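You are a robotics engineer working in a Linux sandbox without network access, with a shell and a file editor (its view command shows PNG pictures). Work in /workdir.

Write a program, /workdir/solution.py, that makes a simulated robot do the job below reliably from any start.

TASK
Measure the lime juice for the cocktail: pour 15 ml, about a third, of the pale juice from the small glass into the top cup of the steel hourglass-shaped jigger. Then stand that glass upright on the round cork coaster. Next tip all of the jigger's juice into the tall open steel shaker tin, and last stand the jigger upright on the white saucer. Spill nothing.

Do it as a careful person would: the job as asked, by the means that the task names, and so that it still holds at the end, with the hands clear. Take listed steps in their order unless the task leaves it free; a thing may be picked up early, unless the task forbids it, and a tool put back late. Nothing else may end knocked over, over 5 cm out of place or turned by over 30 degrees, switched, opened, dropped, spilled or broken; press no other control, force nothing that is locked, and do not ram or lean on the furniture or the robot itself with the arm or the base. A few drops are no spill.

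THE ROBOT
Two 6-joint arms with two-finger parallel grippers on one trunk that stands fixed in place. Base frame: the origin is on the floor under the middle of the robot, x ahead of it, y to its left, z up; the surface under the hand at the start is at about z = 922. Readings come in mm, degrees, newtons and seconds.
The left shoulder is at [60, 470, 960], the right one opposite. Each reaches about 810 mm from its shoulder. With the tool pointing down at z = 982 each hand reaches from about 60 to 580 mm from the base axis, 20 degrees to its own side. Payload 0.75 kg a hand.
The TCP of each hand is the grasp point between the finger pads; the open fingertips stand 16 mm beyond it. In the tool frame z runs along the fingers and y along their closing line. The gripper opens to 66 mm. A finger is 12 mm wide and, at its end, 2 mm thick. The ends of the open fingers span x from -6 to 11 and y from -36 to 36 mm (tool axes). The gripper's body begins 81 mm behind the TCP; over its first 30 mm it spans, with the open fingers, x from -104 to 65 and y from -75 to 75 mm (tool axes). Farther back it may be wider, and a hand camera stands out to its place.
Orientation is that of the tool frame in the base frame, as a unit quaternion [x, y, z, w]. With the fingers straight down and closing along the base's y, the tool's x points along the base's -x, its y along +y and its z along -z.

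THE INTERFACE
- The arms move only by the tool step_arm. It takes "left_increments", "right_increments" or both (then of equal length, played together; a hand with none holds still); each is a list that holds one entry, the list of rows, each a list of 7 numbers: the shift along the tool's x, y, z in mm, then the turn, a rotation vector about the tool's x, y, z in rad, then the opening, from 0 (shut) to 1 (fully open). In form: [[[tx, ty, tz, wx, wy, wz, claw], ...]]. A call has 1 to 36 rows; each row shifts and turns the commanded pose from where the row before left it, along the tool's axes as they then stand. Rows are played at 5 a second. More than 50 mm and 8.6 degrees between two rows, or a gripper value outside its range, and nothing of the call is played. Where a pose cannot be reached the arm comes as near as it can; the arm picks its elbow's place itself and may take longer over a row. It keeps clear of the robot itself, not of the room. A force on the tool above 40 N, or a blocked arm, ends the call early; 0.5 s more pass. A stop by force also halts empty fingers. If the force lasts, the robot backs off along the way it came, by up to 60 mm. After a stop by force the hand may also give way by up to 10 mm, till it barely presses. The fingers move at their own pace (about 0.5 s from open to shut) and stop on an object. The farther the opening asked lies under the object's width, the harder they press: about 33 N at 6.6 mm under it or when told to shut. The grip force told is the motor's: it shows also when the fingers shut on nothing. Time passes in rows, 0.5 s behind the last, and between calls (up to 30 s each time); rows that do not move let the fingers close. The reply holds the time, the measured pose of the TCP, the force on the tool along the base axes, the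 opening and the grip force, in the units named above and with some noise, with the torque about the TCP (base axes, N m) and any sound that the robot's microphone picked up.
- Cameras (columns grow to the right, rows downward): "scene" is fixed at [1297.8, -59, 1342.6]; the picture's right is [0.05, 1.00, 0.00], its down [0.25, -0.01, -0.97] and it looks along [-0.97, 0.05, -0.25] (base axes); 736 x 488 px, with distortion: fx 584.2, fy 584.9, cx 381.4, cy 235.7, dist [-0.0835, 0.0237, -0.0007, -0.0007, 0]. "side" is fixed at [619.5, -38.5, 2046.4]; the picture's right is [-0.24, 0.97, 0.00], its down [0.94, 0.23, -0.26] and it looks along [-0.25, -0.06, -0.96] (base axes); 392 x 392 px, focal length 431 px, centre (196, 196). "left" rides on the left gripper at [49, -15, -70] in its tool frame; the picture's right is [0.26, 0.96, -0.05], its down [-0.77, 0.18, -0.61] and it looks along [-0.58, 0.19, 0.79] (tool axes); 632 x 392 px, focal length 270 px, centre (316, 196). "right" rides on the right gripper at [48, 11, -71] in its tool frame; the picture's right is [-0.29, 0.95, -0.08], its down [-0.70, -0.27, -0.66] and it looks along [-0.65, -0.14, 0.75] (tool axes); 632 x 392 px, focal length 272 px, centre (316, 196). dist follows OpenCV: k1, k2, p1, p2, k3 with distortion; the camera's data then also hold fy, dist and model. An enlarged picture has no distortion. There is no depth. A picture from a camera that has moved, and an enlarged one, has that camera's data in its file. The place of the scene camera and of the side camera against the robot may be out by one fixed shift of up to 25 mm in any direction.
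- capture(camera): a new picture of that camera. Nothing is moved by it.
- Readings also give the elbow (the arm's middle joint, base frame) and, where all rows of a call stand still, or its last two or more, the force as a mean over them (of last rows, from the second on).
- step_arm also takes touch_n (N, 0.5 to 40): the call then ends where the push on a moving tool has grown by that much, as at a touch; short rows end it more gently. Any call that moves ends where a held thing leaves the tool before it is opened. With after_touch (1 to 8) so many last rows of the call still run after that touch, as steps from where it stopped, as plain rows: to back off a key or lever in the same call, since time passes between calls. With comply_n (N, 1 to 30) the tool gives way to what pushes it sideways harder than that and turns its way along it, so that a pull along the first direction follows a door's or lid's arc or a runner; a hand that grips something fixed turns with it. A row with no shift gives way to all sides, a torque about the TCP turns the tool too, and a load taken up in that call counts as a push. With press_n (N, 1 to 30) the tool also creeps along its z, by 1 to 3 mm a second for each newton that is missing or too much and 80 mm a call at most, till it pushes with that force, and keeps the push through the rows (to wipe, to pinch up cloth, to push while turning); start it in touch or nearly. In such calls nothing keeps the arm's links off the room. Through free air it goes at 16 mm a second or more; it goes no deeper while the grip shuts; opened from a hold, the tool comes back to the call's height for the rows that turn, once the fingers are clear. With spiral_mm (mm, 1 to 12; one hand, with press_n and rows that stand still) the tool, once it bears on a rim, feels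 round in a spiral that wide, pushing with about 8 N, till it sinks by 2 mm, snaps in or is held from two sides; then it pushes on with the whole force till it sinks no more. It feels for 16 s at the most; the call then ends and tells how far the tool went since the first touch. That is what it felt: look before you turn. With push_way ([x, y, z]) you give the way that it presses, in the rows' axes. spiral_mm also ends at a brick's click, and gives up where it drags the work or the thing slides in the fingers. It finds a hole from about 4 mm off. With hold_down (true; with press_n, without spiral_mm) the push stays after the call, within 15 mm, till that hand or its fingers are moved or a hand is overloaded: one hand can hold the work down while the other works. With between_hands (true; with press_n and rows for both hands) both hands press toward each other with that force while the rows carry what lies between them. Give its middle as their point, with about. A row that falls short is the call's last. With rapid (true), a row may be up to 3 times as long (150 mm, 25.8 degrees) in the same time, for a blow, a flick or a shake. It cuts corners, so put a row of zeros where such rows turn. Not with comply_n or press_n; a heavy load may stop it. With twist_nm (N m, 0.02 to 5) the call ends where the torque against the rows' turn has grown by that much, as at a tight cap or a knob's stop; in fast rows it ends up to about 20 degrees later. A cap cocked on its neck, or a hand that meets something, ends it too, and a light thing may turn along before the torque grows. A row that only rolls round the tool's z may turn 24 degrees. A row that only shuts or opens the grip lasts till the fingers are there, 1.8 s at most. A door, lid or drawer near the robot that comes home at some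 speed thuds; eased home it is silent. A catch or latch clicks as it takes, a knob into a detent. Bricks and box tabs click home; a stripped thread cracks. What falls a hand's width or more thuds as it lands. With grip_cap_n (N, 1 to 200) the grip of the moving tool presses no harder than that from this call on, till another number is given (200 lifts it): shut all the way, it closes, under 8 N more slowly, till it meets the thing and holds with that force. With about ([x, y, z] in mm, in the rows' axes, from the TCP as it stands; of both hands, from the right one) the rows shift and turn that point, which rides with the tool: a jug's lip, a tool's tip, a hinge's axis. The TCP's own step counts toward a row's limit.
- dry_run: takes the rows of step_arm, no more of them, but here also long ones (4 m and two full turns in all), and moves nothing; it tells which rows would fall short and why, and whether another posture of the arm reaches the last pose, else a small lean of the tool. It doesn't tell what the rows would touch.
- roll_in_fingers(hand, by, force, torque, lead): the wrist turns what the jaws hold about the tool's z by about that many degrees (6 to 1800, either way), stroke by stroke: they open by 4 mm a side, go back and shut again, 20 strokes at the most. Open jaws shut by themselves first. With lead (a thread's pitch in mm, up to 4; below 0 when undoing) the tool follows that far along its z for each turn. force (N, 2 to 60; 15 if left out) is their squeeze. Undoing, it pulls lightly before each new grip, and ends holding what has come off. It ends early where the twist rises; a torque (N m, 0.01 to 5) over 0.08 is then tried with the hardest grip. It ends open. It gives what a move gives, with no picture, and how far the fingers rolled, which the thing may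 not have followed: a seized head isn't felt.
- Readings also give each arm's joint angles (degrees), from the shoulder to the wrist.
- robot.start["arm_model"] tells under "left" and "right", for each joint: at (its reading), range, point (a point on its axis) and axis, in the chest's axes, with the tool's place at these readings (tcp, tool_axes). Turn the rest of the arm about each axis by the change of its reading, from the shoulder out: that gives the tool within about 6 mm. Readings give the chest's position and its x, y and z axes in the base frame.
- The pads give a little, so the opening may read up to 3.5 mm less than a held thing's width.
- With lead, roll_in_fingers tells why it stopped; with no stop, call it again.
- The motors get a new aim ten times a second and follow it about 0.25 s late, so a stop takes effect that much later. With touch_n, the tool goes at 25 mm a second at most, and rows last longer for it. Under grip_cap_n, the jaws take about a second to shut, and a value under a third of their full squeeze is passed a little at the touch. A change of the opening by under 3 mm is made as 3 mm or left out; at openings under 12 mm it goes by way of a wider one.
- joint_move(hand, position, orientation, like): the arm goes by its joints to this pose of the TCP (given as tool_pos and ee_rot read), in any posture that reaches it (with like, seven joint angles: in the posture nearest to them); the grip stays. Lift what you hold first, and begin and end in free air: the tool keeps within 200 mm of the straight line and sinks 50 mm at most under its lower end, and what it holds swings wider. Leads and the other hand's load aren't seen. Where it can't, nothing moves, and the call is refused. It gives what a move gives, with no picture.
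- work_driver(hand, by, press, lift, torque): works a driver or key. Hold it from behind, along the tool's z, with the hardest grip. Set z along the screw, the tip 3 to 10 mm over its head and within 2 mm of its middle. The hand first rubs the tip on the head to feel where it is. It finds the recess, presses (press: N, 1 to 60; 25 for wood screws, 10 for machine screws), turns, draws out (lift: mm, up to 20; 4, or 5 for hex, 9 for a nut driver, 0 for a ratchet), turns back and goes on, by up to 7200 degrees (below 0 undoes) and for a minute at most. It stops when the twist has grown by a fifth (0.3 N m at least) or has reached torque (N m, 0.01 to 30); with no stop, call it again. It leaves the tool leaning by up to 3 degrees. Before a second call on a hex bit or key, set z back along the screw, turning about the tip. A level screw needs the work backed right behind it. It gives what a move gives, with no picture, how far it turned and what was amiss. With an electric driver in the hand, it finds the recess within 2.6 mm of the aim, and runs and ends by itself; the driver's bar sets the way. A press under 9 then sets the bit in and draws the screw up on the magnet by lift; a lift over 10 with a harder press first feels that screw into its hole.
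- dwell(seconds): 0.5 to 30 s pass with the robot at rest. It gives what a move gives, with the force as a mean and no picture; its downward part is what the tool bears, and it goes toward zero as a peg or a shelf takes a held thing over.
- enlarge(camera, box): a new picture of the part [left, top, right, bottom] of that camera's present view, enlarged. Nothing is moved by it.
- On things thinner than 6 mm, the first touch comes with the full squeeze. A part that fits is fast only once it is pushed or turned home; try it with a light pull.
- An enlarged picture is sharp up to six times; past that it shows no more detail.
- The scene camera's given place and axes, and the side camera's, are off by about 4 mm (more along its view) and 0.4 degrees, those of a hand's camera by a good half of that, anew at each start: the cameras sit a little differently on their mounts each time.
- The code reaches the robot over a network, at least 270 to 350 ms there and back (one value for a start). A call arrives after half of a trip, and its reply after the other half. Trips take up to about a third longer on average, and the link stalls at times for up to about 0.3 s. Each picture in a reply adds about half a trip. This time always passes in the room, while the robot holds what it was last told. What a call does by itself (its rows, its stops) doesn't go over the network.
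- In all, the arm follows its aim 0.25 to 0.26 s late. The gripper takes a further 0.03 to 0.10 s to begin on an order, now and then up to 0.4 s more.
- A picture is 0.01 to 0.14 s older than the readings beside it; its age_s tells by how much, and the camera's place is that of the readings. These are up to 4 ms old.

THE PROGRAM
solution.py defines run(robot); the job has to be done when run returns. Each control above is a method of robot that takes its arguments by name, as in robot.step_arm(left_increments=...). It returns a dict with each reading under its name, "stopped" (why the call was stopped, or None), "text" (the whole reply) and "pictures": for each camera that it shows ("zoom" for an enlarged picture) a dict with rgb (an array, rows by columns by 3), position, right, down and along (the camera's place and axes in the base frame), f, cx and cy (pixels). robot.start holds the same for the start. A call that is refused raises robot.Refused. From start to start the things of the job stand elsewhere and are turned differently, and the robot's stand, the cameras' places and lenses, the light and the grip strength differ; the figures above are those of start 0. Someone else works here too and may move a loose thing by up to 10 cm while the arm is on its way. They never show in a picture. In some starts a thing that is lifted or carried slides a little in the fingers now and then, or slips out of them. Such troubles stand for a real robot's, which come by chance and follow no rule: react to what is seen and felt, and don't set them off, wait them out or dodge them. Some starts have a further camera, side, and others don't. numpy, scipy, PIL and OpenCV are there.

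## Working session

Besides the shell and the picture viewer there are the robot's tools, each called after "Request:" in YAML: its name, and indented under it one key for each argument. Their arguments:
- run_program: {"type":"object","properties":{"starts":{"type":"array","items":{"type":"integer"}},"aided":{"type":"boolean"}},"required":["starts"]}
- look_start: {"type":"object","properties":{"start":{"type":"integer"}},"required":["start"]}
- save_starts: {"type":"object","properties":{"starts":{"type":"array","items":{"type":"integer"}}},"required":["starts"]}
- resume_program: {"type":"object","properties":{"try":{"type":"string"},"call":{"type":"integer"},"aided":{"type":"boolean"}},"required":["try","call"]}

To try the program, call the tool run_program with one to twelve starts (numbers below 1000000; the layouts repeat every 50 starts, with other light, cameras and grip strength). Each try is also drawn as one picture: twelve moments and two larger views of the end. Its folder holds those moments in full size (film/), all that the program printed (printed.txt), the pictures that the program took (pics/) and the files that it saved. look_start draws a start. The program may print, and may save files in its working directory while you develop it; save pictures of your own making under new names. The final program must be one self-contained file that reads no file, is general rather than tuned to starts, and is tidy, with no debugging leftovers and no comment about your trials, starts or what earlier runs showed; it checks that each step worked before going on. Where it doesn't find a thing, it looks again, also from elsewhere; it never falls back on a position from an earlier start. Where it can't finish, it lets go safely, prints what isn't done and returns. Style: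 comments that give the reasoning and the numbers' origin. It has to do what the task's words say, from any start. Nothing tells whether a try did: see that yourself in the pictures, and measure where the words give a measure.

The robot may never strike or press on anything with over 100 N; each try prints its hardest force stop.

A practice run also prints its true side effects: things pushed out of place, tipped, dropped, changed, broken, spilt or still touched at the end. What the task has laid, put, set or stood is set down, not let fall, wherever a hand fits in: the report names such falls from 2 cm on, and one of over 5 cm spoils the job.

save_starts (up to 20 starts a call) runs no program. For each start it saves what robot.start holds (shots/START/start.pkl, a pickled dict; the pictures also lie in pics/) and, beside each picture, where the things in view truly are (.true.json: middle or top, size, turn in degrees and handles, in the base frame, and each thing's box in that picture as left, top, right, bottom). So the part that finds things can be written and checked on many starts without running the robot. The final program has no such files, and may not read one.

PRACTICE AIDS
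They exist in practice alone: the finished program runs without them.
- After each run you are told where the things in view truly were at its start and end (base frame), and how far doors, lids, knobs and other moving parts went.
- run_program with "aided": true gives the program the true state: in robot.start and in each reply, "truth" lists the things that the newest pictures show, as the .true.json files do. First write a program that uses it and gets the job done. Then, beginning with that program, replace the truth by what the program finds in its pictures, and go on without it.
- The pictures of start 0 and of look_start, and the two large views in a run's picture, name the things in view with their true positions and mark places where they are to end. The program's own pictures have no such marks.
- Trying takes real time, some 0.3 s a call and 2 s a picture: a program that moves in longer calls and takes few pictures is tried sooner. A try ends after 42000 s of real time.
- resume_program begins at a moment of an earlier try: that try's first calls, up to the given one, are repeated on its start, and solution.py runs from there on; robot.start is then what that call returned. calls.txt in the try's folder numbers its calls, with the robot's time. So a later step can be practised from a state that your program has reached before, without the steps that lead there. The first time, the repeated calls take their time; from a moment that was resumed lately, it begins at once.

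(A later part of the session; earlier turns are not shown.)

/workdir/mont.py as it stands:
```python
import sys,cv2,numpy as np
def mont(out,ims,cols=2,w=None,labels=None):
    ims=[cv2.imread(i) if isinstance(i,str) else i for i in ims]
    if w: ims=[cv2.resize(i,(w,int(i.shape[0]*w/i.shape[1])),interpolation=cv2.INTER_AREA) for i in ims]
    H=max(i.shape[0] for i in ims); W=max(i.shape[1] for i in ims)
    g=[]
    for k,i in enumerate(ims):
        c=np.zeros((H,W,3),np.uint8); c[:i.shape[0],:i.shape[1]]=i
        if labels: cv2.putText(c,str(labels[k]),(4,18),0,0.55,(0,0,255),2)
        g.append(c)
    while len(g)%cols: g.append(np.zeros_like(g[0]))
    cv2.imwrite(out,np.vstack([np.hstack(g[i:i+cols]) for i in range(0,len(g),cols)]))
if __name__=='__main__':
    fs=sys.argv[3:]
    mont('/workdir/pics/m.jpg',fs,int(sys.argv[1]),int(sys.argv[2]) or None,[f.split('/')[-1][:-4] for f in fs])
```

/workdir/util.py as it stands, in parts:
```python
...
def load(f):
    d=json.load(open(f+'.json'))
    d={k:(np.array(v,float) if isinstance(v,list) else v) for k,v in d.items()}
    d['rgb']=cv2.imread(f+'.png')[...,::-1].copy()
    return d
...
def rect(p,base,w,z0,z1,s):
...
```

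View /workdir/pics/m.jpg

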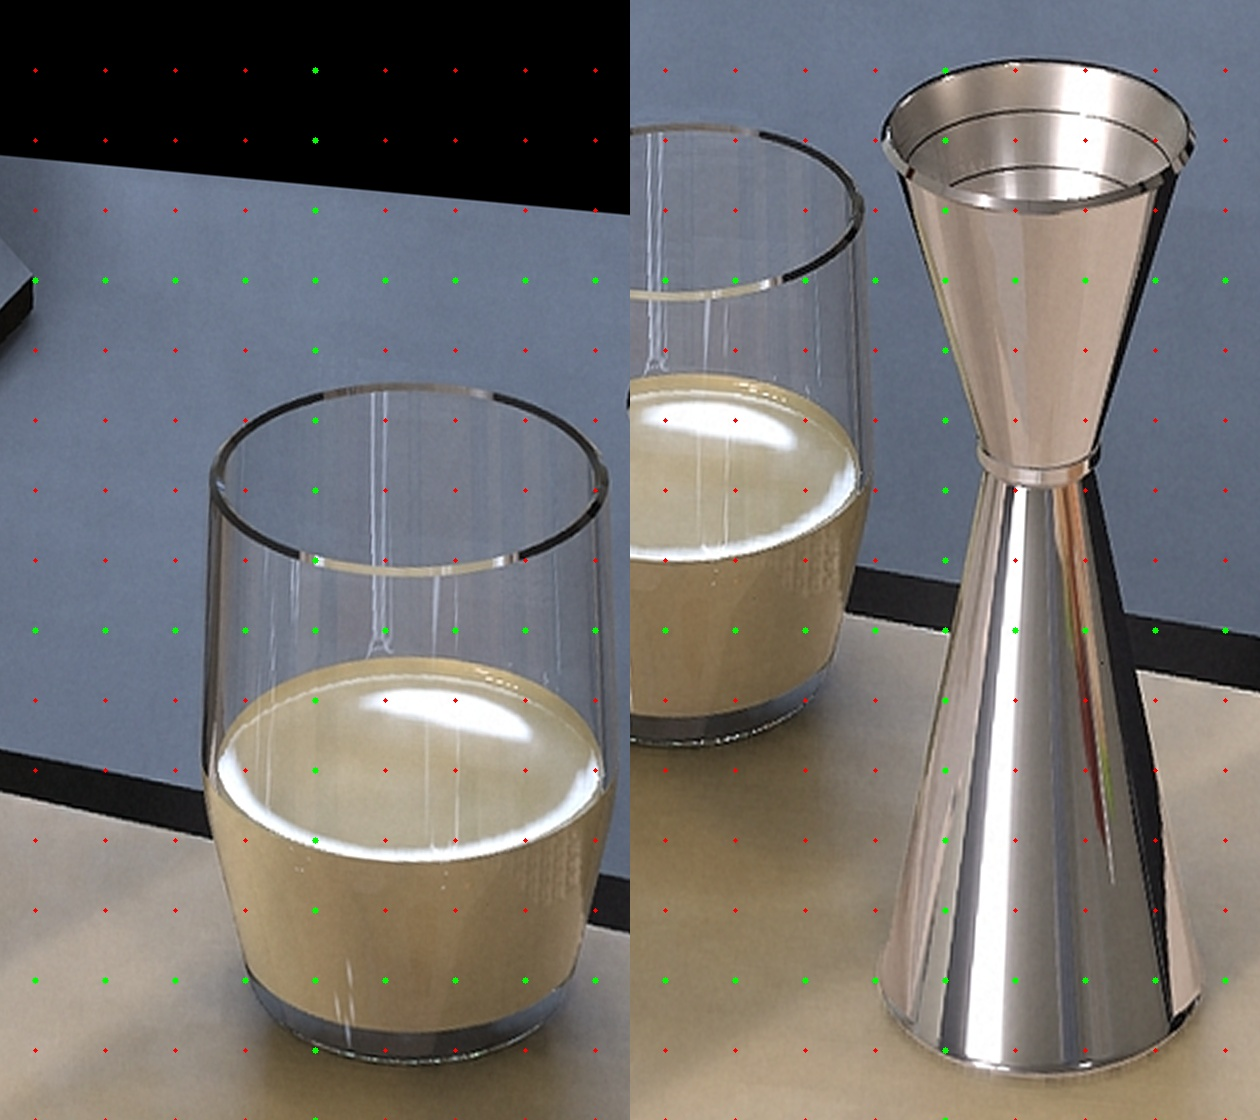

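```bash
cd /workdir; mkdir -p src; cat > src/kin0.py <<'E'
import numpy as np
from scipy.spatial.transform import Rotation as Rot
def rx(a): c,s=np.cos(a),np.sin(a); return np.array([[1,0,0],[0,c,-s],[0,s,c]])
def ry(a): c,s=np.cos(a),np.sin(a); return np.array([[c,0,s],[0,1,0],[-s,0,c]])
def rz(a): c,s=np.cos(a),np.sin(a); return np.array([[c,-s,0],[s,c,0],[0,0,1]])
M=ry(np.pi/2); L1=305.9; A1=np.arctan2(60,300); L2=300.; L3=199.7
SH={'left':np.array([60,470,960.]),'right':np.array([60,-470,960.])}
def fk(h,q):
    R=rz(q[0]); e=SH[h]+R@ry(q[1]+A1)@[0,0,L1]; R=R@ry(q[1]+q[2]-np.pi/2); w=e+R[:,0]*L2
    R=R@rx(q[3])@ry(q[4])@rx(q[5])@M
    return w+R[:,2]*L3,R
def ik(h,p,R):
    w=p-R[:,2]*L3-SH[h]; q0=np.arctan2(w[1],w[0]); r=np.hypot(*w[:2]); d=np.linalg.norm(w)
    a=np.arctan2(r,w[2])-np.arccos((L1*L1+d*d-L2*L2)/(2*L1*d))
    f=np.arctan2(L1*np.cos(a)-w[2],r-L1*np.sin(a))
    W=(rz(q0)@ry(f)).T@R@M.T
    return np.array([q0,a-A1,f+np.pi/2-a+A1,np.arctan2(W[1,0],-W[2,0]),np.arccos(W[0,0]),np.arctan2(W[0,1],W[0,2])])
def joints(h,r):
    j=np.radians(r[h+'_joint angles'])[[0,1,3,4,5,6]]
    return j*([-1,1,1,-1,1,-1] if h=='left' else 1)
def ori(yaw,pitch,roll=0): return rz(np.radians(yaw))@ry(np.radians(pitch))@rx(np.radians(roll))@M
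class A:
    def __init__(s,robot,h):
        s.robot=robot; s.h=h; s.r=robot.start; s.p,s.R=s.meas(); s.claw=1
    def meas(s): return np.array(s.r[s.h+'_tool_pos']),Rot.from_quat(s.r[s.h+'_ee_rot']).as_matrix()
    def play(s,poses,**k):
        rows=[]
        for p,R in poses:
            rows.append([*map(float,s.R.T@(p-s.p)),*map(float,Rot.from_matrix(s.R.T@R).as_rotvec()),s.claw]); s.p,s.R=p,R
        for i in range(0,len(rows),36):
            s.r=s.robot.step_arm(**{s.h+'_increments':[rows[i:i+36]]},**k)
            if s.r['stopped']: print('STOP',s.r['stopped']); break
        p,R=s.meas()
        print(s.h,'cmd',s.p.round(1),'err',(p-s.p).round(1),np.degrees(Rot.from_matrix(R@s.R.T).as_rotvec()).round(1),'q',np.degrees(joints(s.h,s.r)).round(),'fk',(fk(s.h,joints(s.h,s.r))[0]-p).round(1),'F',s.r[s.h+'_contact_force'],'w',s.r[s.h+'_width'])
    def go(s,p,R):
        q0=ik(s.h,s.p,s.R); q1=ik(s.h,np.array(p,float),R)
        n=int(max(np.degrees(abs(q1-q0)).sum()/7,3))
        s.play([fk(s.h,q0+(q1-q0)*t) for t in list(np.linspace(0,1,n+1)[1:])+[1,1]])
    def line(s,p,R=None,v=10,**k):
        p=np.array(p,float); R=s.R if R is None else R; w=Rot.from_matrix(R@s.R.T).as_rotvec()
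        n=int(max(np.linalg.norm(p-s.p)/v,np.degrees(np.linalg.norm(w))/4))+1
        s.play([(s.p+(p-s.p)*t,Rot.from_rotvec(w*t).as_matrix()@s.R) for t in list(np.linspace(0,1,n+1)[1:])+[1,1]],**k)
def zoom(robot,cam,p,P,s):
    d=np.array(P,float)-p['position']; z=d@p['along']
    x,y=(d@p['right'])/z,(d@p['down'])/z
    u,v=p['cx']+p['f']*x,p['cy']+p['f']*y; h=s*p['f']/z; H,W=p['rgb'].shape[:2]
    b=[int(np.clip(u-h,0,W)),int(np.clip(v-h,0,H)),int(np.clip(u+h,0,W)),int(np.clip(v+h,0,H))]
    if b[2]-b[0]>10 and b[3]-b[1]>10: return robot.enlarge(camera=cam,box=b)
E
cat > src/exp1.py <<'E'
def run(robot):
    st=robot.start; T={t['name']:t for t in st['truth']}; sc=st['pictures']['scene']
    for n,s in [('lime juice glass',50),('jigger',75),('shaker tin',110),('salt saucer',70),('coaster',100),('mezcal bottle',260),('orange liqueur bottle',140),('martini glass',130)]:
        if n in T: zoom(robot,'scene',sc,T[n].get('centre',T[n].get('top')),s)
    a=A(robot,'left')
    a.go([300,470,1250],ori(0,70))
    a.go([560,0,1290],ori(-90,30))
    a.go([560,0,1290],ori(-90,0))
    for roll in (0,90):
        for claw in (1,0):
            a.claw=claw
            a.go([560,0,1290],ori(-90,0,roll))
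            zoom(robot,'scene',sc,[560,100,1290],130)
    robot.capture(camera='scene'); robot.capture(camera='side')
    for claw in (0,1):
        a.claw=claw
        a.go([420,120,1250],ori(-60,75))
        robot.capture(camera='left')
    for roll in (0,90,160):
        a.go([430,50,1400],ori(-50,45,roll))
        robot.capture(camera='left')
    a.claw=0;a.go([430,50,1400],ori(-50,45,160));robot.capture(camera='left')
E
cat src/kin0.py src/exp1.py > solution.py
```

```text
(no output)
```

Request:
run_program:
  starts: [10]
  aided: true

```text
start 10: the program crashed; ended at 5 s after 7 calls; force stops 0; side effects: none; picture: runs/006_start10/film.png
truly, at the start (base frame, mm): lime juice glass middle [400.0, -74.0, 962.0], turned 53.0 degrees; jigger middle [382.0, 24.0, 987.0], turned 124.0 degrees; coaster top [415.0, 140.0, 932.0], turned -59.0 degrees; shaker tin middle [586.0, -105.0, 1009.0], turned -40.0 degrees; salt saucer top [614.0, 49.0, 932.0], turned 82.0 degrees; garnish board middle [378.0, 497.0, 949.0], turned 99.0 degrees; egg middle [430.0, 488.0, 962.0], turned -44.0 degrees; martini glass middle [478.0, 349.0, 1009.0], turned 78.0 degrees; ice cube middle [454.0, -653.0, 1015.0], turned 165.0 degrees; ice cube middle [486.0, -621.0, 1015.0], turned 118.0 degrees; terracotta dish middle [503.0, 459.0, 962.0], turned 97.0 degrees; bottle cap middle [381.0, 311.0, 938.0], turned 64.0 degrees; ice cube middle [497.0, -665.0, 1015.0], turned 133.0 degrees; ice cube middle [530.0, -633.0, 1015.0], turned 40.0 degrees; lime wheel middle [481.0, 620.0, 944.0], turned 122.0 degrees; ice cube middle [497.0, -665.0, 991.0], turned 99.0 degrees
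truly, at the end (base frame, mm): lime juice glass middle [400.0, -74.0, 962.0], turned 53.0 degrees; jigger middle [382.0, 24.0, 987.0], turned 124.0 degrees; coaster top [415.0, 140.0, 932.0], turned -59.0 degrees; shaker tin middle [586.0, -105.0, 1009.0], turned -40.0 degrees; salt saucer top [614.0, 49.0, 932.0], turned 82.0 degrees; ice cube middle [454.0, -653.0, 1015.0], turned 165.0 degrees; ice cube middle [486.0, -621.0, 1015.0], turned 118.0 degrees; garnish board middle [378.0, 497.0, 949.0], turned 99.0 degrees; ice cube middle [497.0, -665.0, 1015.0], turned 133.0 degrees; egg middle [430.0, 488.0, 962.0], turned -44.0 degrees; ice cube middle [530.0, -633.0, 1015.0], turned 40.0 degrees; martini glass middle [478.0, 349.0, 1009.0], turned 78.0 degrees; ice cube middle [497.0, -665.0, 991.0], turned 99.0 degrees; ice cube middle [526.0, -633.0, 991.0], turned 65.0 degrees; ice bucket middle [497.0, -665.0, 981.0], turned 104.0 degrees; ice cube middle [541.0, -677.0, 1015.0], turned -21.0 degrees
left cmd [ 300.  470. 1250.] err [ 0.3  0.3 -5.6] [ 0.1  1.1 -0.1] q [  0. -24.  78.  -0. 107.   0.] fk [0.5 0.1 0. ] F [-1.4, -2.3, -9.5] w 66.0
solution.py:14: RuntimeWarning: invalid value encountered in arccos
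  a=np.arctan2(r,w[2])-np.arccos((L1*L1+d*d-L2*L2)/(2*L1*d))
Traceback (most recent call last):
  File "solution.py", line 55, in run
    a.go([560,0,1290],ori(-90,30))
    ~~~~^^^^^^^^^^^^^^^^^^^^^^^^^^
  File "solution.py", line 37, in go
    n=int(max(np.degrees(abs(q1-q0)).sum()/7,3))
ValueError: cannot convert float NaN to integer
```

```bash
cd /workdir; cat > src/exp1.py <<'E'
def run(robot):
    st=robot.start; T={t['name']:t for t in st['truth']}; sc=st['pictures']['scene']
    for b in ([0,100,300,420],[330,270,600,450],[450,230,736,440]): robot.enlarge(camera='scene',box=b)
    a=A(robot,'left')
    a.go([300,470,1250],ori(0,70))
    a.go([420,-60,1290],ori(-90,0))
    for roll in (0,90):
        for claw in (1,0):
            a.claw=claw
            a.go([420,-60,1290],ori(-90,0,-roll))
            zoom(robot,'scene',sc,[420,30,1290],120)
    robot.capture(camera='scene'); robot.capture(camera='side')
    for claw in (0,1):
        a.claw=claw
        a.go([380,150,1200],ori(-50,70))
        robot.capture(camera='left')
    for roll in (0,90,160):
        a.go([400,100,1300],ori(-45,40,roll))
        robot.capture(camera='left')
    a.claw=0;a.go([400,100,1300],ori(-45,40,160));robot.capture(camera='left')
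E
cat src/kin0.py src/exp1.py > solution.py; python3 -c "
from solution import *
for p,R in [([420,-60,1290],ori(-90,0)),([420,-60,1290],ori(-90,0,-90)),([380,150,1200],ori(-50,70)),([400,100,1300],ori(-45,40,160))]: print(np.degrees(ik('left',np.array(p),R)).round())"
```

```text
[-43.  31.  38. -72.  51.  63.]
[-43.  31.  38. -72.  51. -27.]
[-44.  12.  48.  -2. 100.   5.]
[-48.  10.  42.   3.  78. 157.]
```

Request:
run_program:
  starts: [10]
  aided: true

```text
start 10: the program ran to its end; ended at 51 s after 28 calls; force stops 0; side effects: none; picture: runs/007_start10/film.png
truly, at the start (base frame, mm): lime juice glass middle [400.0, -74.0, 962.0], turned 53.0 degrees; jigger middle [382.0, 24.0, 987.0], turned 124.0 degrees; coaster top [415.0, 140.0, 932.0], turned -59.0 degrees; shaker tin middle [586.0, -105.0, 1009.0], turned -40.0 degrees; salt saucer top [614.0, 49.0, 932.0], turned 82.0 degrees; garnish board middle [378.0, 497.0, 949.0], turned 99.0 degrees; egg middle [430.0, 488.0, 962.0], turned -44.0 degrees; martini glass middle [478.0, 349.0, 1009.0], turned 78.0 degrees; ice cube middle [454.0, -653.0, 1015.0], turned 165.0 degrees; ice cube middle [486.0, -621.0, 1015.0], turned 118.0 degrees; terracotta dish middle [503.0, 459.0, 962.0], turned 97.0 degrees; bottle cap middle [381.0, 311.0, 938.0], turned 64.0 degrees; ice cube middle [497.0, -665.0, 1015.0], turned 133.0 degrees; ice cube middle [530.0, -633.0, 1015.0], turned 40.0 degrees; lime wheel middle [481.0, 620.0, 944.0], turned 122.0 degrees; ice cube middle [497.0, -665.0, 991.0], turned 99.0 degrees
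truly, at the end (base frame, mm): lime juice glass middle [400.0, -74.0, 962.0], turned 53.0 degrees; jigger middle [382.0, 24.0, 987.0], turned 124.0 degrees; coaster top [415.0, 140.0, 932.0], turned -59.0 degrees; shaker tin middle [586.0, -105.0, 1009.0], turned -40.0 degrees; salt saucer top [614.0, 49.0, 932.0], turned 82.0 degrees; ice cube middle [454.0, -653.0, 1015.0], turned 165.0 degrees; ice cube middle [486.0, -621.0, 1015.0], turned 118.0 degrees; ice cube middle [497.0, -665.0, 1015.0], turned 133.0 degrees; ice cube middle [465.0, -696.0, 1015.0], turned -145.0 degrees; ice cube middle [530.0, -633.0, 1015.0], turned 40.0 degrees; ice cube middle [497.0, -665.0, 991.0], turned 99.0 degrees; ice cube middle [526.0, -633.0, 991.0], turned 65.0 degrees; ice bucket middle [497.0, -665.0, 981.0], turned 104.0 degrees; ice cube middle [509.0, -709.0, 1015.0], turned -95.0 degrees; ice cube middle [541.0, -677.0, 1015.0], turned -21.0 degrees; ice cube middle [540.0, -674.0, 991.0], turned -19.0 degrees
left cmd [ 300.  470. 1250.] err [ 0.9  0.6 -4.8] [ 0.2  1.2 -0.1] q [ -0. -24.  78.   0. 107.   0.] fk [0.3 0.1 0.3] F [0.4, 0.3, -6.7] w 66.0
left cmd [ 420.  -60. 1290.] err [ 2.1 -1.7 -7.5] [ 1.1  0.1 -0.1] q [-42.  32.  38. -71.  51.  63.] fk [ 0.1 -0.1 -0.5] F [-19.7, 19.6, -12.6] w 66.0
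left cmd [ 420.  -60. 1290.] err [ 2.  -1.8 -7.5] [ 1.  -0.  -0.1] q [-42.  32.  38. -71.  51.  63.] fk [ 0.2  0.  -0.5] F [-19.8, 20.1, -12.0] w 66.0
left cmd [ 420.  -60. 1290.] err [ 2.1 -2.2 -6.5] [1.1 0.1 0.1] q [-42.  32.  37. -71.  51.  62.] fk [0.8 0.3 0.1] F [-20.5, 19.4, -14.2] w 0.0
left cmd [ 420.  -60. 1290.] err [ 2.  -2.6 -5.7] [ 0.8 -0.2 -0.1] q [-43.  32.  37. -71.  51. -27.] fk [-0.2 -0.2 -0.6] F [-1.7, 1.8, 0.5] w 65.8
left cmd [ 420.  -60. 1290.] err [ 1.9 -2.7 -5.5] [ 0.6 -0.2 -0.1] q [-43.  32.  37. -71.  51. -27.] fk [-0.4 -0.1 -0.3] F [-5.9, 4.4, -1.5] w 0.0
left cmd [ 380.  150. 1200.] err [  6.8  -5.8 -10.5] [1.1 0.7 0.4] q [-44.  15.  46.  -2. 100.   5.] fk [ 0.3  0.1 -0.3] F [15.3, -15.3, 14.4] w 0.0
left cmd [ 380.  150. 1200.] err [  6.3  -6.3 -10.3] [0.9 0.7 0.3] q [-44.  15.  46.  -2. 100.   5.] fk [ 0.6 -0.2  0.2] F [8.1, -7.8, 11.0] w 65.8
left cmd [ 400.  100. 1300.] err [  4.8  -8.2 -17.1] [ 2.2  1.3 -0.2] q [-49.  12.  41.   3.  79.  -2.] fk [-0.1 -0.3 -0.6] F [-3.9, 3.9, -12.6] w 65.8
left cmd [ 400.  100. 1300.] err [  5.   -8.  -14.7] [1.7 1.  0.2] q [-49.  12.  41.   4.  78.  87.] fk [-0.3 -0.3  0.6] F [6.7, -5.2, 2.1] w 65.8
left cmd [ 400.  100. 1300.] err [  5.1  -8.3 -14.4] [1.4 0.9 0.5] q [-49.  12.  42.   4.  78. 156.] fk [-0.1 -0.8 -0.3] F [9.8, -9.0, 10.7] w 65.8
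left cmd [ 400.  100. 1300.] err [  4.6  -8.5 -14.9] [1.6 0.8 0.2] q [-49.  12.  42.   4.  78. 157.] fk [-0.1 -0.5  0.5] F [3.6, -2.6, -2.4] w 0.0
```

```bash
cd /workdir; ls runs/007_start10/pics | grep png | tr '\n' ' '; python3 mont.py 2 0 $(ls runs/007_start10/pics/*zoom.png | sed -n '1p;2p;4,7p'); cp pics/m.jpg pics/m1.jpg;  python3 mont.py 2 0 $(ls runs/007_start10/pics/*left.png | tail -6)
```

```text
000_left.png 000_right.png 000_scene.png 000_side.png 001_zoom.png 002_zoom.png 003_zoom.png 010_zoom.png 012_zoom.png 015_zoom.png 017_zoom.png 018_scene.png 019_side.png 022_left.png 024_left.png 027_left.png 029_left.png 032_left.png 034_left.png 
```

View /workdir/pics/m1.jpg

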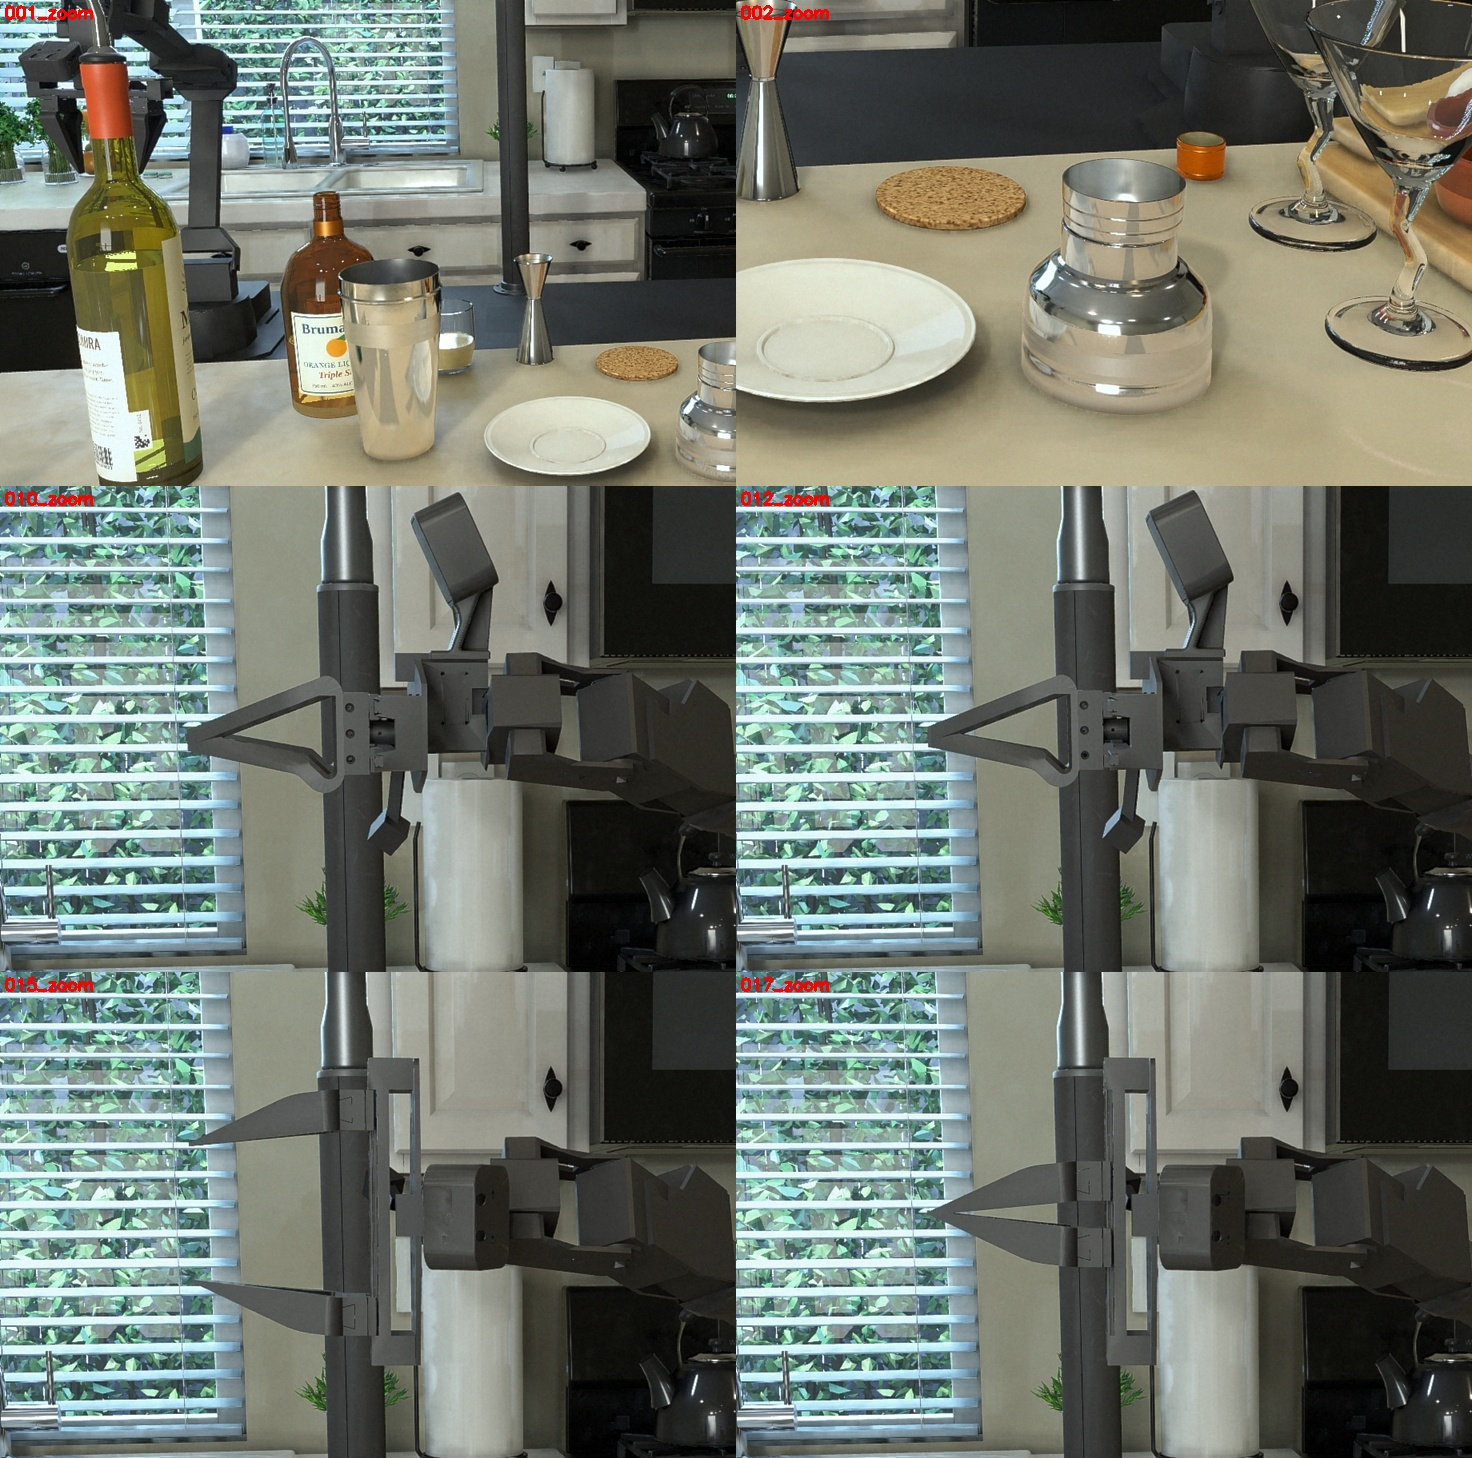

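View /workdir/pics/m.jpg

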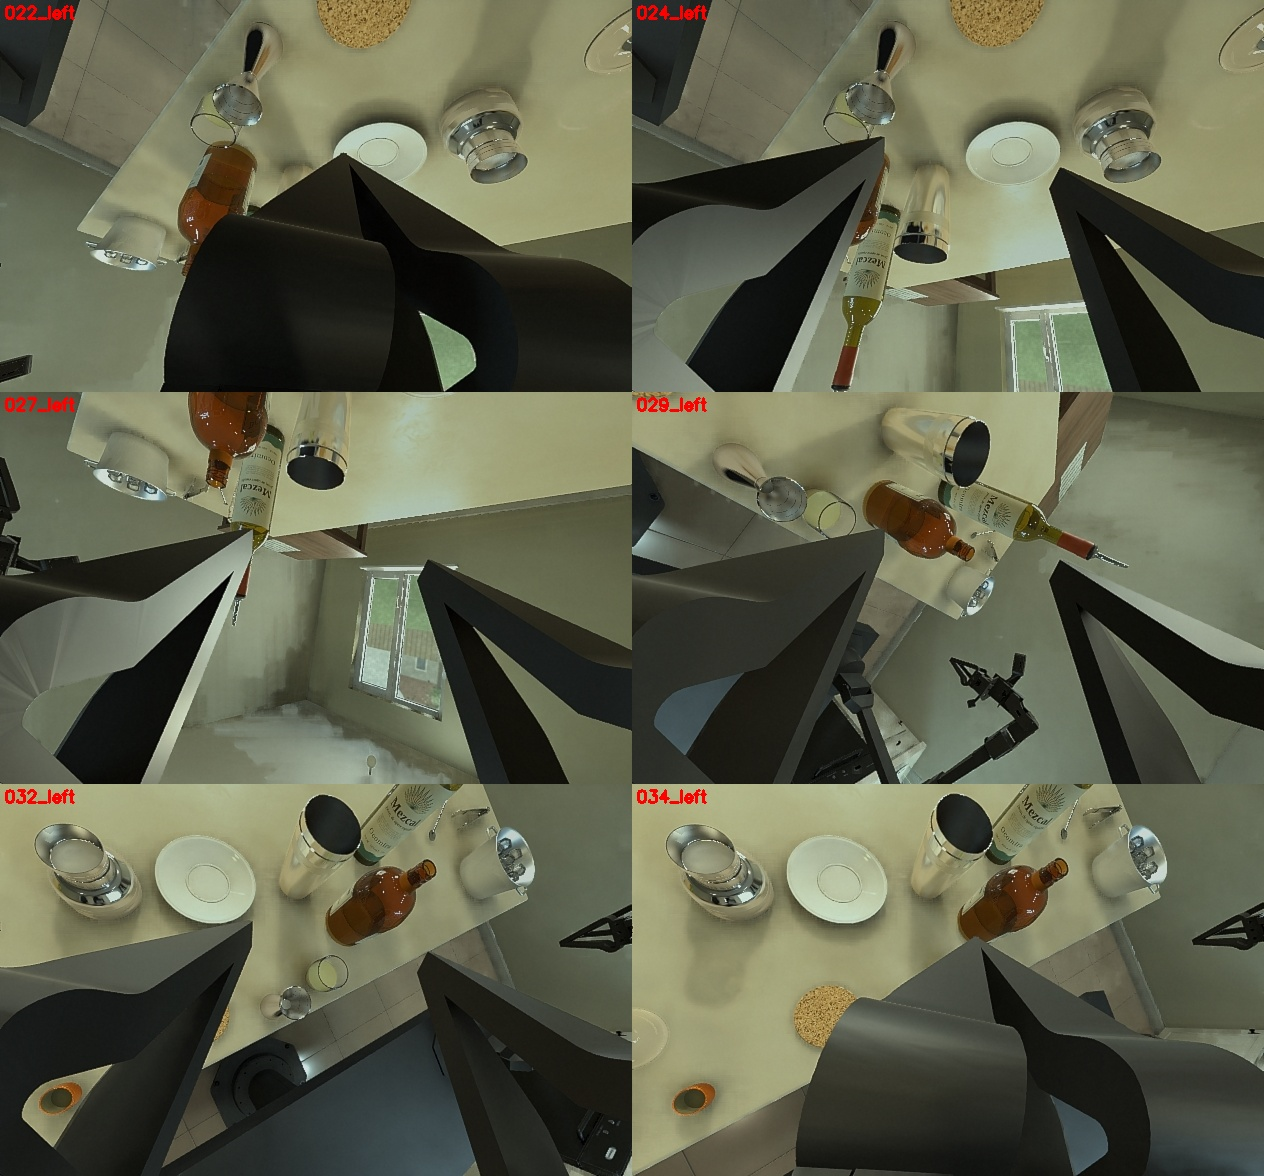

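```bash
cd /workdir; cat >> util.py <<'E'
def hit(p,u,v,z):
    d=p['along']+p['right']*(u-p['cx'])/p['f']+p['down']*(v-p['cy'])/p['f']
    return p['position']+d*(z-p['position'][2])/d[2]
E
python3 -c "
from util import *
from mont import mont
D='runs/007_start10/pics/'
p1,p2,p3=[load(D+f'00{i}_zoom') for i in (1,2,3)]
print(hit(p1,535,358,926),hit(p1,636,360,932),hit(p1,565,442,932))
a=rect(p1,hit(p1,399,447,926),60,-20,240,3.5)
b=rect(p1,hit(p1,338,400,926),60,-20,240,3.5)
c=rect(p2,hit(p2,380,365,926),60,-20,240,3.5)
d=rect(p3,[478,349,926],70,-20,240,3.5)
mont('pics/m.jpg',[a,b,c,d],4)
"
```

```text
[361.0892591   40.90911319 926.        ] [391.732818   158.46177783 932.        ] [588.52053292  63.61422687 932.        ]
elev 26.721131611142464 727.4391564779532 366.20000000000005
elev 23.288658028084566 850.7704308268993 366.20000000000005
elev 27.452869948962565 704.8786968296267 366.20000000000005
elev 22.64616460789309 877.7449515662281 366.20000000000005
```

View /workdir/pics/m.jpg

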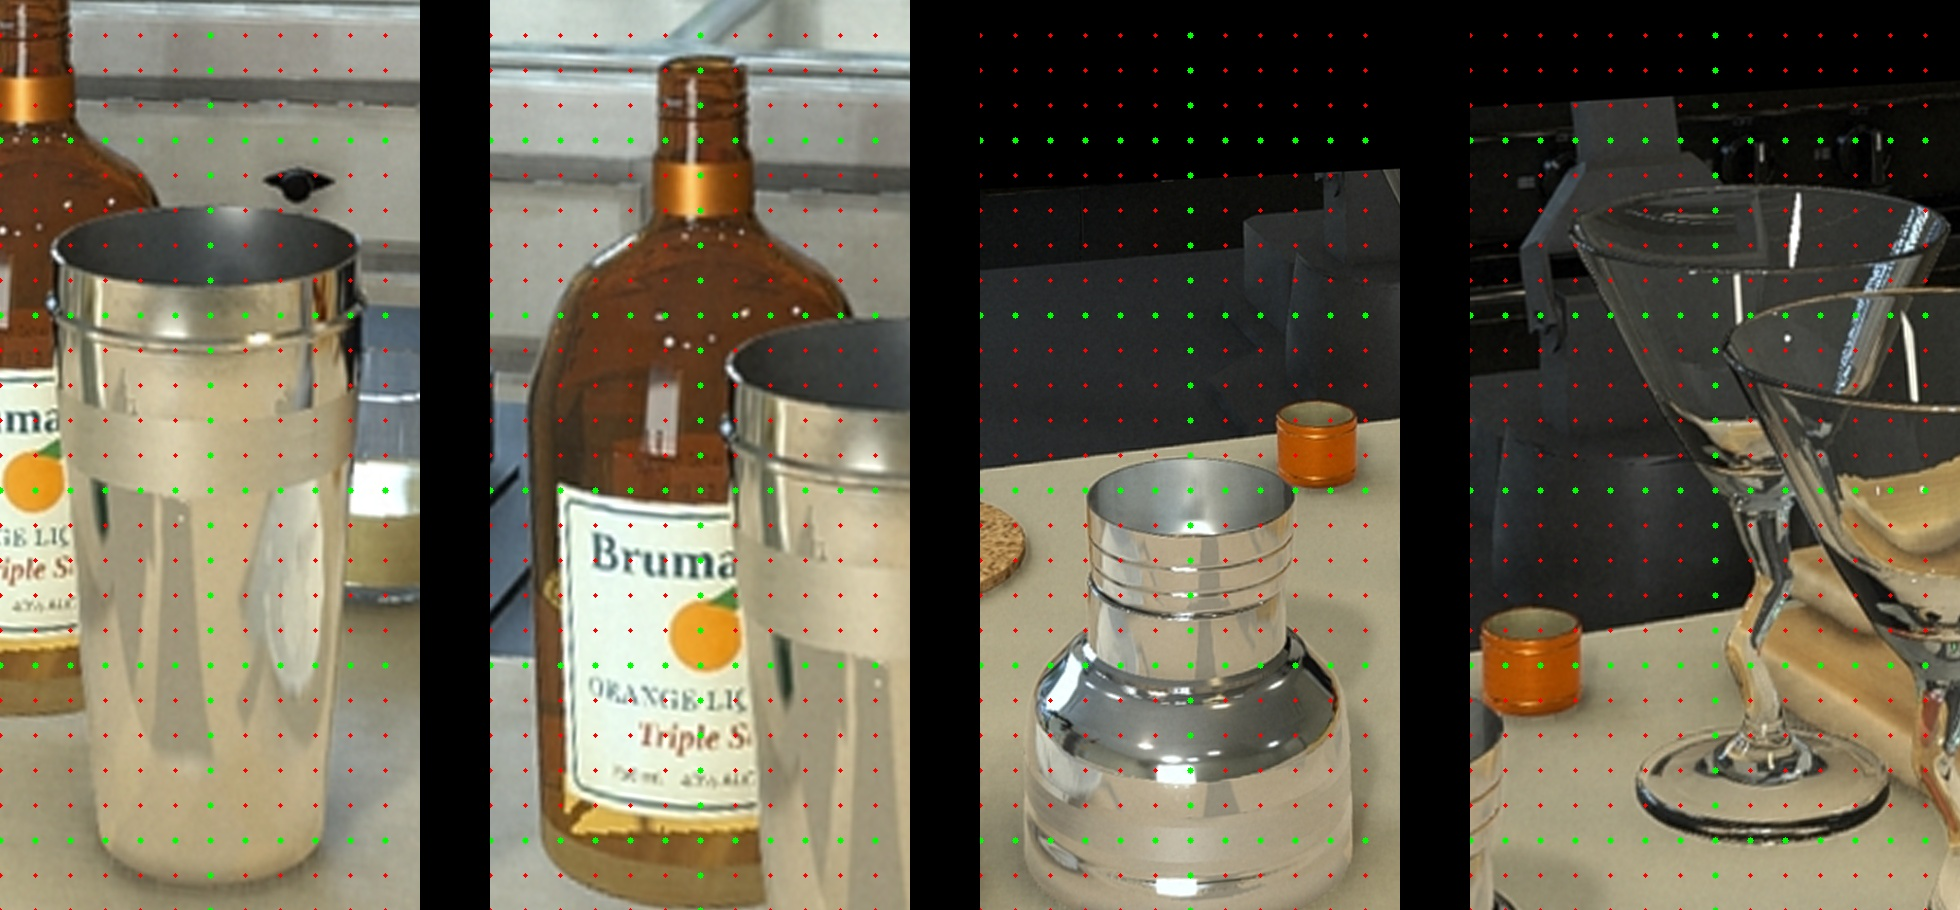

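```bash
cd /workdir; cat > src/vis0.py <<'E'
import cv2
import numpy as np
from scipy.spatial.transform import Rotation as Rot
UP=np.array([0,0,1.])
def turn(v): return Rot.from_rotvec(v).as_matrix()
def unit(v): return v/np.maximum(np.linalg.norm(v,axis=-1,keepdims=True),1e-9)
class Shape:
    def __init__(self,wall,rings):
        self.z,self.r=np.array(wall,float).T
        self.rings=rings
        self.height=self.z[-1]; self.radius=self.r.max()
    def outline(self,eye,step):
        """points, tangents, weights in the thing's frame"""
        far,facing=np.hypot(eye[0],eye[1])+1e-6,np.arctan2(eye[1],eye[0])
        P,T,W=[],[],[]
        for z,r,w in self.rings:
            n=max(12,int(2*np.pi*r/step)); a=np.arange(n)*2*np.pi/n
            P.append(np.c_[r*np.cos(a),r*np.sin(a),np.full(n,z)]); T.append(np.c_[-np.sin(a),np.cos(a),0*a]); W.append(np.full(n,w))
        z=np.arange(step/2,self.height,step)
        r=np.interp(z,self.z,self.r); s=(np.interp(z+.1,self.z,self.r)-r)/.1
        c=(r+s*(eye[2]-z))/far; k=abs(c)<.97
        z,r,s,c=z[k],r[k],s[k],c[k]
        for side in (1,-1):
            a=facing+side*np.arccos(c)
            P.append(np.c_[r*np.cos(a),r*np.sin(a),z]); T.append(np.c_[s*np.cos(a),s*np.sin(a),np.ones(len(z))]); W.append(np.ones(len(z)))
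        return np.vstack(P),np.vstack(T),np.concatenate(W)
    def hides(self,P,eye,grow=0.):
        d=unit(eye-P)
        mid=((np.array([0,0,self.height/2])-P)*d).sum(1)
        t=np.clip(mid[:,None]+np.linspace(-1,1,41)*np.hypot(self.height/2,self.radius),3,None)
        top=np.clip((self.height-.5-P[:,2])/np.maximum(d[:,2],1e-3),3,None)
        t=np.c_[t,top]
        Q=P[:,None]+t[...,None]*d[:,None]
        return ((np.hypot(Q[...,0],Q[...,1])<np.interp(Q[...,2],self.z,self.r+grow-.3,-1,-1))&(t<np.linalg.norm(eye-P,axis=1)[:,None])).any(1)
SHAPES={
 'glass':Shape([(0,21.5),(4,23.5),(28,29.5),(72,28.4)],[(71.5,27.8,1.5),(0,21.5,1),(29,28,-1)]),
 'jigger':Shape([(0,23),(74,8),(76,8.3),(121.5,22.3)],[(121.5,21.8,1.5),(0.3,23,1)]),
 'tin':Shape([(0,29),(4,32),(125,41),(150,43),(166,42.3)],[(166,42,1.5),(150,43.5,.7),(1,30.5,.7)]),
 'saucer':Shape([(0,35),(18,75)],[(18,75,1),(7,31,-1)]),
 'coaster':Shape([(0,48.5),(6,48.5)],[(6,48.3,1),(0,48.5,1)]),
 'lid':Shape([(0,45),(33,45),(45,41),(56,29),(60,27.5),(95,28.5)],[(95,28.5,1.5),(0,45,1),(35,45,.7)]),
 'martini':Shape([(0,36),(3,36),(10,8),(85,8),(165,55)],[(165,54.5,1.5),(2,36,-.7)]),
 'liqueur':Shape([(0,44),(6,46.5),(120,49),(145,44),(165,30),(180,14.5),(218,13)],[(218,13,1),(1,45,1)]),
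 'mezcal':Shape([(0,39),(4,40),(200,40),(225,34),(250,17),(265,15),(350,15)],[(350,15,1),(1,39.5,1)]),
}
CLEAR={'glass','martini'}
def outline(name,eye,step):
    s=SHAPES[name]; P,T,W=s.outline(eye,step)
    k=(W<0)|~s.hides(P,eye)
    return P[k],T[k],abs(W[k])
class View:
    def __init__(self,p):
        rgb=p['rgb']; self.f,self.c=p['f'],np.array([p['cx'],p['cy']])-.5
        if 'dist' in p:
            K=np.array([[p['f'],0,p['cx']],[0,p['fy'],p['cy']],[0,0,1]]); N=K.copy(); N[1,1]=p['f']
            rgb=cv2.undistort(rgb,K,np.array(p['dist'],float),None,N)
        self.rgb=rgb; self.eye=np.array(p['position'],float)
        self.R=Rot.from_matrix(np.c_[p['right'],p['down'],p['along']]).as_matrix()
        g=cv2.GaussianBlur(np.sqrt(rgb.astype(np.float32)+10),(0,0),.7)
        gx,gy=cv2.Scharr(g,-1,1,0)/32,cv2.Scharr(g,-1,0,1)/32
        xx,yy,xy=(gx*gx).sum(2),(gy*gy).sum(2),(gx*gy).sum(2)
        e=xx+yy
        norm=.5*e+cv2.GaussianBlur(e,(0,0),2.5)+12*np.percentile(e,25)+.01
        self.edges=np.dstack([(xx-yy)/norm,2*xy/norm,np.ones_like(e)]).astype(np.float32)
    def project(self,P):
        d=(P-self.eye)@self.R
        return self.c+self.f*d[...,:2]/np.maximum(d[...,2:],1)
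    def normals(self,P,T):
        t=self.project(P+T*.5)-self.project(P-T*.5)
        return unit(t)[:,::-1]*[1,-1],np.linalg.norm(np.cross(T,unit(P-self.eye)),axis=1)
GX=np.arange(230,830,3.); GY=np.arange(-630,630,3.)
def score_map(view,name,z0,blur=1.):
    E=cv2.GaussianBlur(view.edges,(0,0),blur)
    S=np.zeros((len(GX),len(GY)),np.float32); n=20
    for i in range(0,len(GX),n):
        for j in range(0,len(GY),n):
            C=np.stack(np.meshgrid(GX[i:i+n],GY[j:j+n],[z0],indexing='ij'),-1).reshape(-1,3); c=C.mean(0)
            P,T,W=outline(name,view.eye-c,6.)
            N,L=view.normals(P+c,T); W=W*L
            d=((C-view.eye)@view.R).astype(np.float32)[:,None]+(P@view.R).astype(np.float32)
            k=np.float32(view.f)/np.maximum(d[...,2],1)
            F=cv2.remap(E,d[...,0]*k+np.float32(view.c[0]),d[...,1]*k+np.float32(view.c[1]),cv2.INTER_LINEAR)
            s=F[...,0]@(W*(N[:,0]**2-N[:,1]**2))+F[...,1]@(W*2*N[:,0]*N[:,1])
            S[i:i+n,j:j+n]=(s/W.sum()).reshape(n,n)
    return S
def peaks(S,k,rad=8):
    S=S.copy(); out=[]
    for _ in range(k):
        i,j=np.unravel_index(S.argmax(),S.shape); out.append((float(S[i,j]),GX[i],GY[j]))
        S[max(0,i-rad):i+rad+1,max(0,j-rad):j+rad+1]=-9
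    return out
E
cat > t1.py <<'E'
import sys; sys.path.insert(0,'src')
from vis0 import *
import pickle,json,os,time
N={'glass':'lime juice glass','jigger':'jigger','tin':'shaker tin','saucer':'salt saucer','coaster':'coaster','liqueur':'orange liqueur bottle','mezcal':'mezcal bottle'}
for s in range(int(sys.argv[1]),int(sys.argv[2])):
    f=f'shots/{s}/pics/000_scene.true.json'
    if not os.path.exists(f): continue
    T={t['name']:t for t in json.load(open(f))['things']}; z0=T['jigger']['foot_top_z'][0]
    st=pickle.load(open(f'shots/{s}/start.pkl','rb'))
    for cam in ['side','scene']:
        t=time.time()
        v=View(st['pictures'][cam]); line=f'{s:2d} {cam:5s}'; D=[]
        for n,tn in N.items():
            if tn not in T: continue
            p=np.array(T[tn].get('centre',T[tn].get('top')))[:2]
            pk=peaks(score_map(v,n,z0),8)
            good=[k for k in pk if np.hypot(*(p-k[1:]))<55]; bad=[k for k in pk if np.hypot(*(p-k[1:]))>=55]
            line+=f' {n[:3]} {100*good[0][0] if good else 0:2.0f}/{100*bad[0][0] if bad else 0:2.0f}'
            if good: D.append(good[0][1:]-p)
        print(line,np.median(D,0),f'{time.time()-t:.0f}s',flush=True)
E
export OMP_NUM_THREADS=1; python3 t1.py 0 10 > o1 & python3 t1.py 10 21 > o2; wait; cat o1 o2
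```

```text
 1 side  gla 34/31 jig 25/33 tin 57/47 sau 61/26 coa 53/59 liq 44/31 mez 43/24 [10. 13.] 1s
 1 scene gla 36/38 jig 30/36 tin 44/27 sau 62/28 coa 46/59 liq 24/41 mez 59/38 [19.  7.] 2s
 2 side  gla 55/49 jig 44/32 tin 61/57 sau 67/29 coa 57/59 liq 45/51 mez 52/31 [ -7. -13.] 1s
 2 scene gla  0/31 jig 38/23 tin 40/41 sau 62/31 coa 45/66 liq 50/43 mez 54/31 [-12.  -4.] 2s
 3 side  gla 69/52 jig 47/46 tin 57/66 sau 62/29 coa 73/65 liq 42/45 mez 51/38 [ -1. -17.] 1s
 3 scene gla 41/23 jig 47/23 tin 40/26 sau 49/26 coa 53/36 liq 35/28 mez 49/33 [-10. -10.] 2s
 4 side  gla 41/43 jig  0/35 tin 51/58 sau 63/27 coa 65/63 liq 37/30 mez 43/31 [7.5 8.5] 1s
 4 scene gla 39/28 jig 35/29 tin 44/24 sau 59/44 coa 41/57 liq 30/34 mez 59/29 [-5. 11.] 2s
 5 side  gla 58/48 jig 47/36 tin 59/57 sau 51/27 coa 63/68 liq 60/29 mez 28/27 [  3. -12.] 1s
 5 scene gla 27/30 jig 30/24 tin 44/26 sau 45/28 coa 47/55 liq 41/32 mez 48/47 [-31. -27.] 2s
 7 side  gla 52/34 jig 51/37 tin 55/54 sau 63/22 coa 61/62 liq 44/47 mez 29/25 [12. -5.] 2s
 7 scene gla 35/32 jig 33/24 tin 42/28 sau 52/32 coa 53/49 liq 23/39 mez 49/38 [  3. -18.] 2s
 9 side  gla 65/44 jig 40/45 tin 60/56 sau 69/24 coa 54/58 liq 39/31 mez 23/31 [ 8. 10.] 2s
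 9 scene gla  0/28 jig  0/24 tin 19/30 sau  0/33 coa 58/65 liq 26/34 mez 32/40 [ -5.5 -19.5] 2s
10 side  gla 44/29 jig 25/34 tin 59/52 sau 59/26 coa 64/75 [ 7. 14.] 1s
10 scene gla  0/28 jig 32/24 tin 40/25 sau 51/32 coa 50/35 [-21.5  17.5] 1s
11 side  gla 57/39 jig 41/41 tin 61/52 sau 59/23 coa 65/54 liq 36/31 mez 35/28 [10. -5.] 1s
11 scene gla 39/25 jig 46/22 tin 42/25 sau 55/29 coa 63/30 liq 41/33 mez 53/31 [-10. -10.] 2s
12 side  gla 60/44 jig 45/38 tin 55/55 sau 64/22 coa 54/62 liq 54/53 mez 37/33 [  3. -20.] 2s
12 scene gla 34/24 jig 38/25 tin 42/29 sau 62/35 coa 29/62 liq 35/32 mez 62/54 [-14. -25.] 2s
13 side  gla 42/44 jig 45/39 tin 66/75 sau 56/25 coa 75/66 liq 38/34 mez 53/28 [  5. -11.] 1s
13 scene gla 33/37 jig 47/28 tin 55/32 sau 52/29 coa 58/55 liq 30/33 mez 60/42 [22.  1.] 2s
14 side  gla 65/33 jig 41/47 tin 60/52 sau 67/27 coa 56/68 liq 48/33 mez 61/29 [  0. -11.] 2s
14 scene gla 26/23 jig 40/19 tin 48/22 sau 53/32 coa 55/32 liq 31/26 mez 54/23 [-12.  -6.] 2s
15 side  gla 58/40 jig 36/41 tin 57/45 sau 56/21 coa 58/58 liq 27/35 mez 60/26 [-12.   9.] 2s
15 scene gla 42/21 jig 32/19 tin 51/28 sau 60/28 coa 53/38 liq 30/26 mez 46/32 [-6. 13.] 2s
16 side  gla 50/38 jig 52/33 tin 62/48 sau 56/22 coa 63/51 liq 29/27 mez 17/23 [-7. 10.] 2s
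16 scene gla 25/28 jig 40/20 tin 48/21 sau 56/29 coa 58/32 liq 33/25 mez 47/29 [-5. 11.] 2s
18 side  gla 44/35 jig 40/36 tin 59/51 sau 64/19 coa 62/68 mez 58/26 [-24.5  -4. ] 1s
18 scene gla 34/27 jig 25/30 tin 48/22 sau 47/44 coa 59/65 mez 33/38 [-30.5 -14.5] 1s
19 side  gla 58/45 jig 50/40 tin 55/66 sau 60/25 coa 62/50 [-13.  13.] 1s
19 scene gla 35/33 jig 45/29 tin 47/24 sau 54/29 coa 59/38 [ 1. -2.] 1s
20 side  gla 62/61 jig 44/47 tin 62/67 sau 62/35 coa 62/65 liq 53/49 mez 53/36 [-16. -10.] 1s
20 scene gla 23/40 jig 30/23 tin 38/26 sau 39/35 coa 38/47 liq 50/38 mez 40/27 [-41.  -5.] 2s
```

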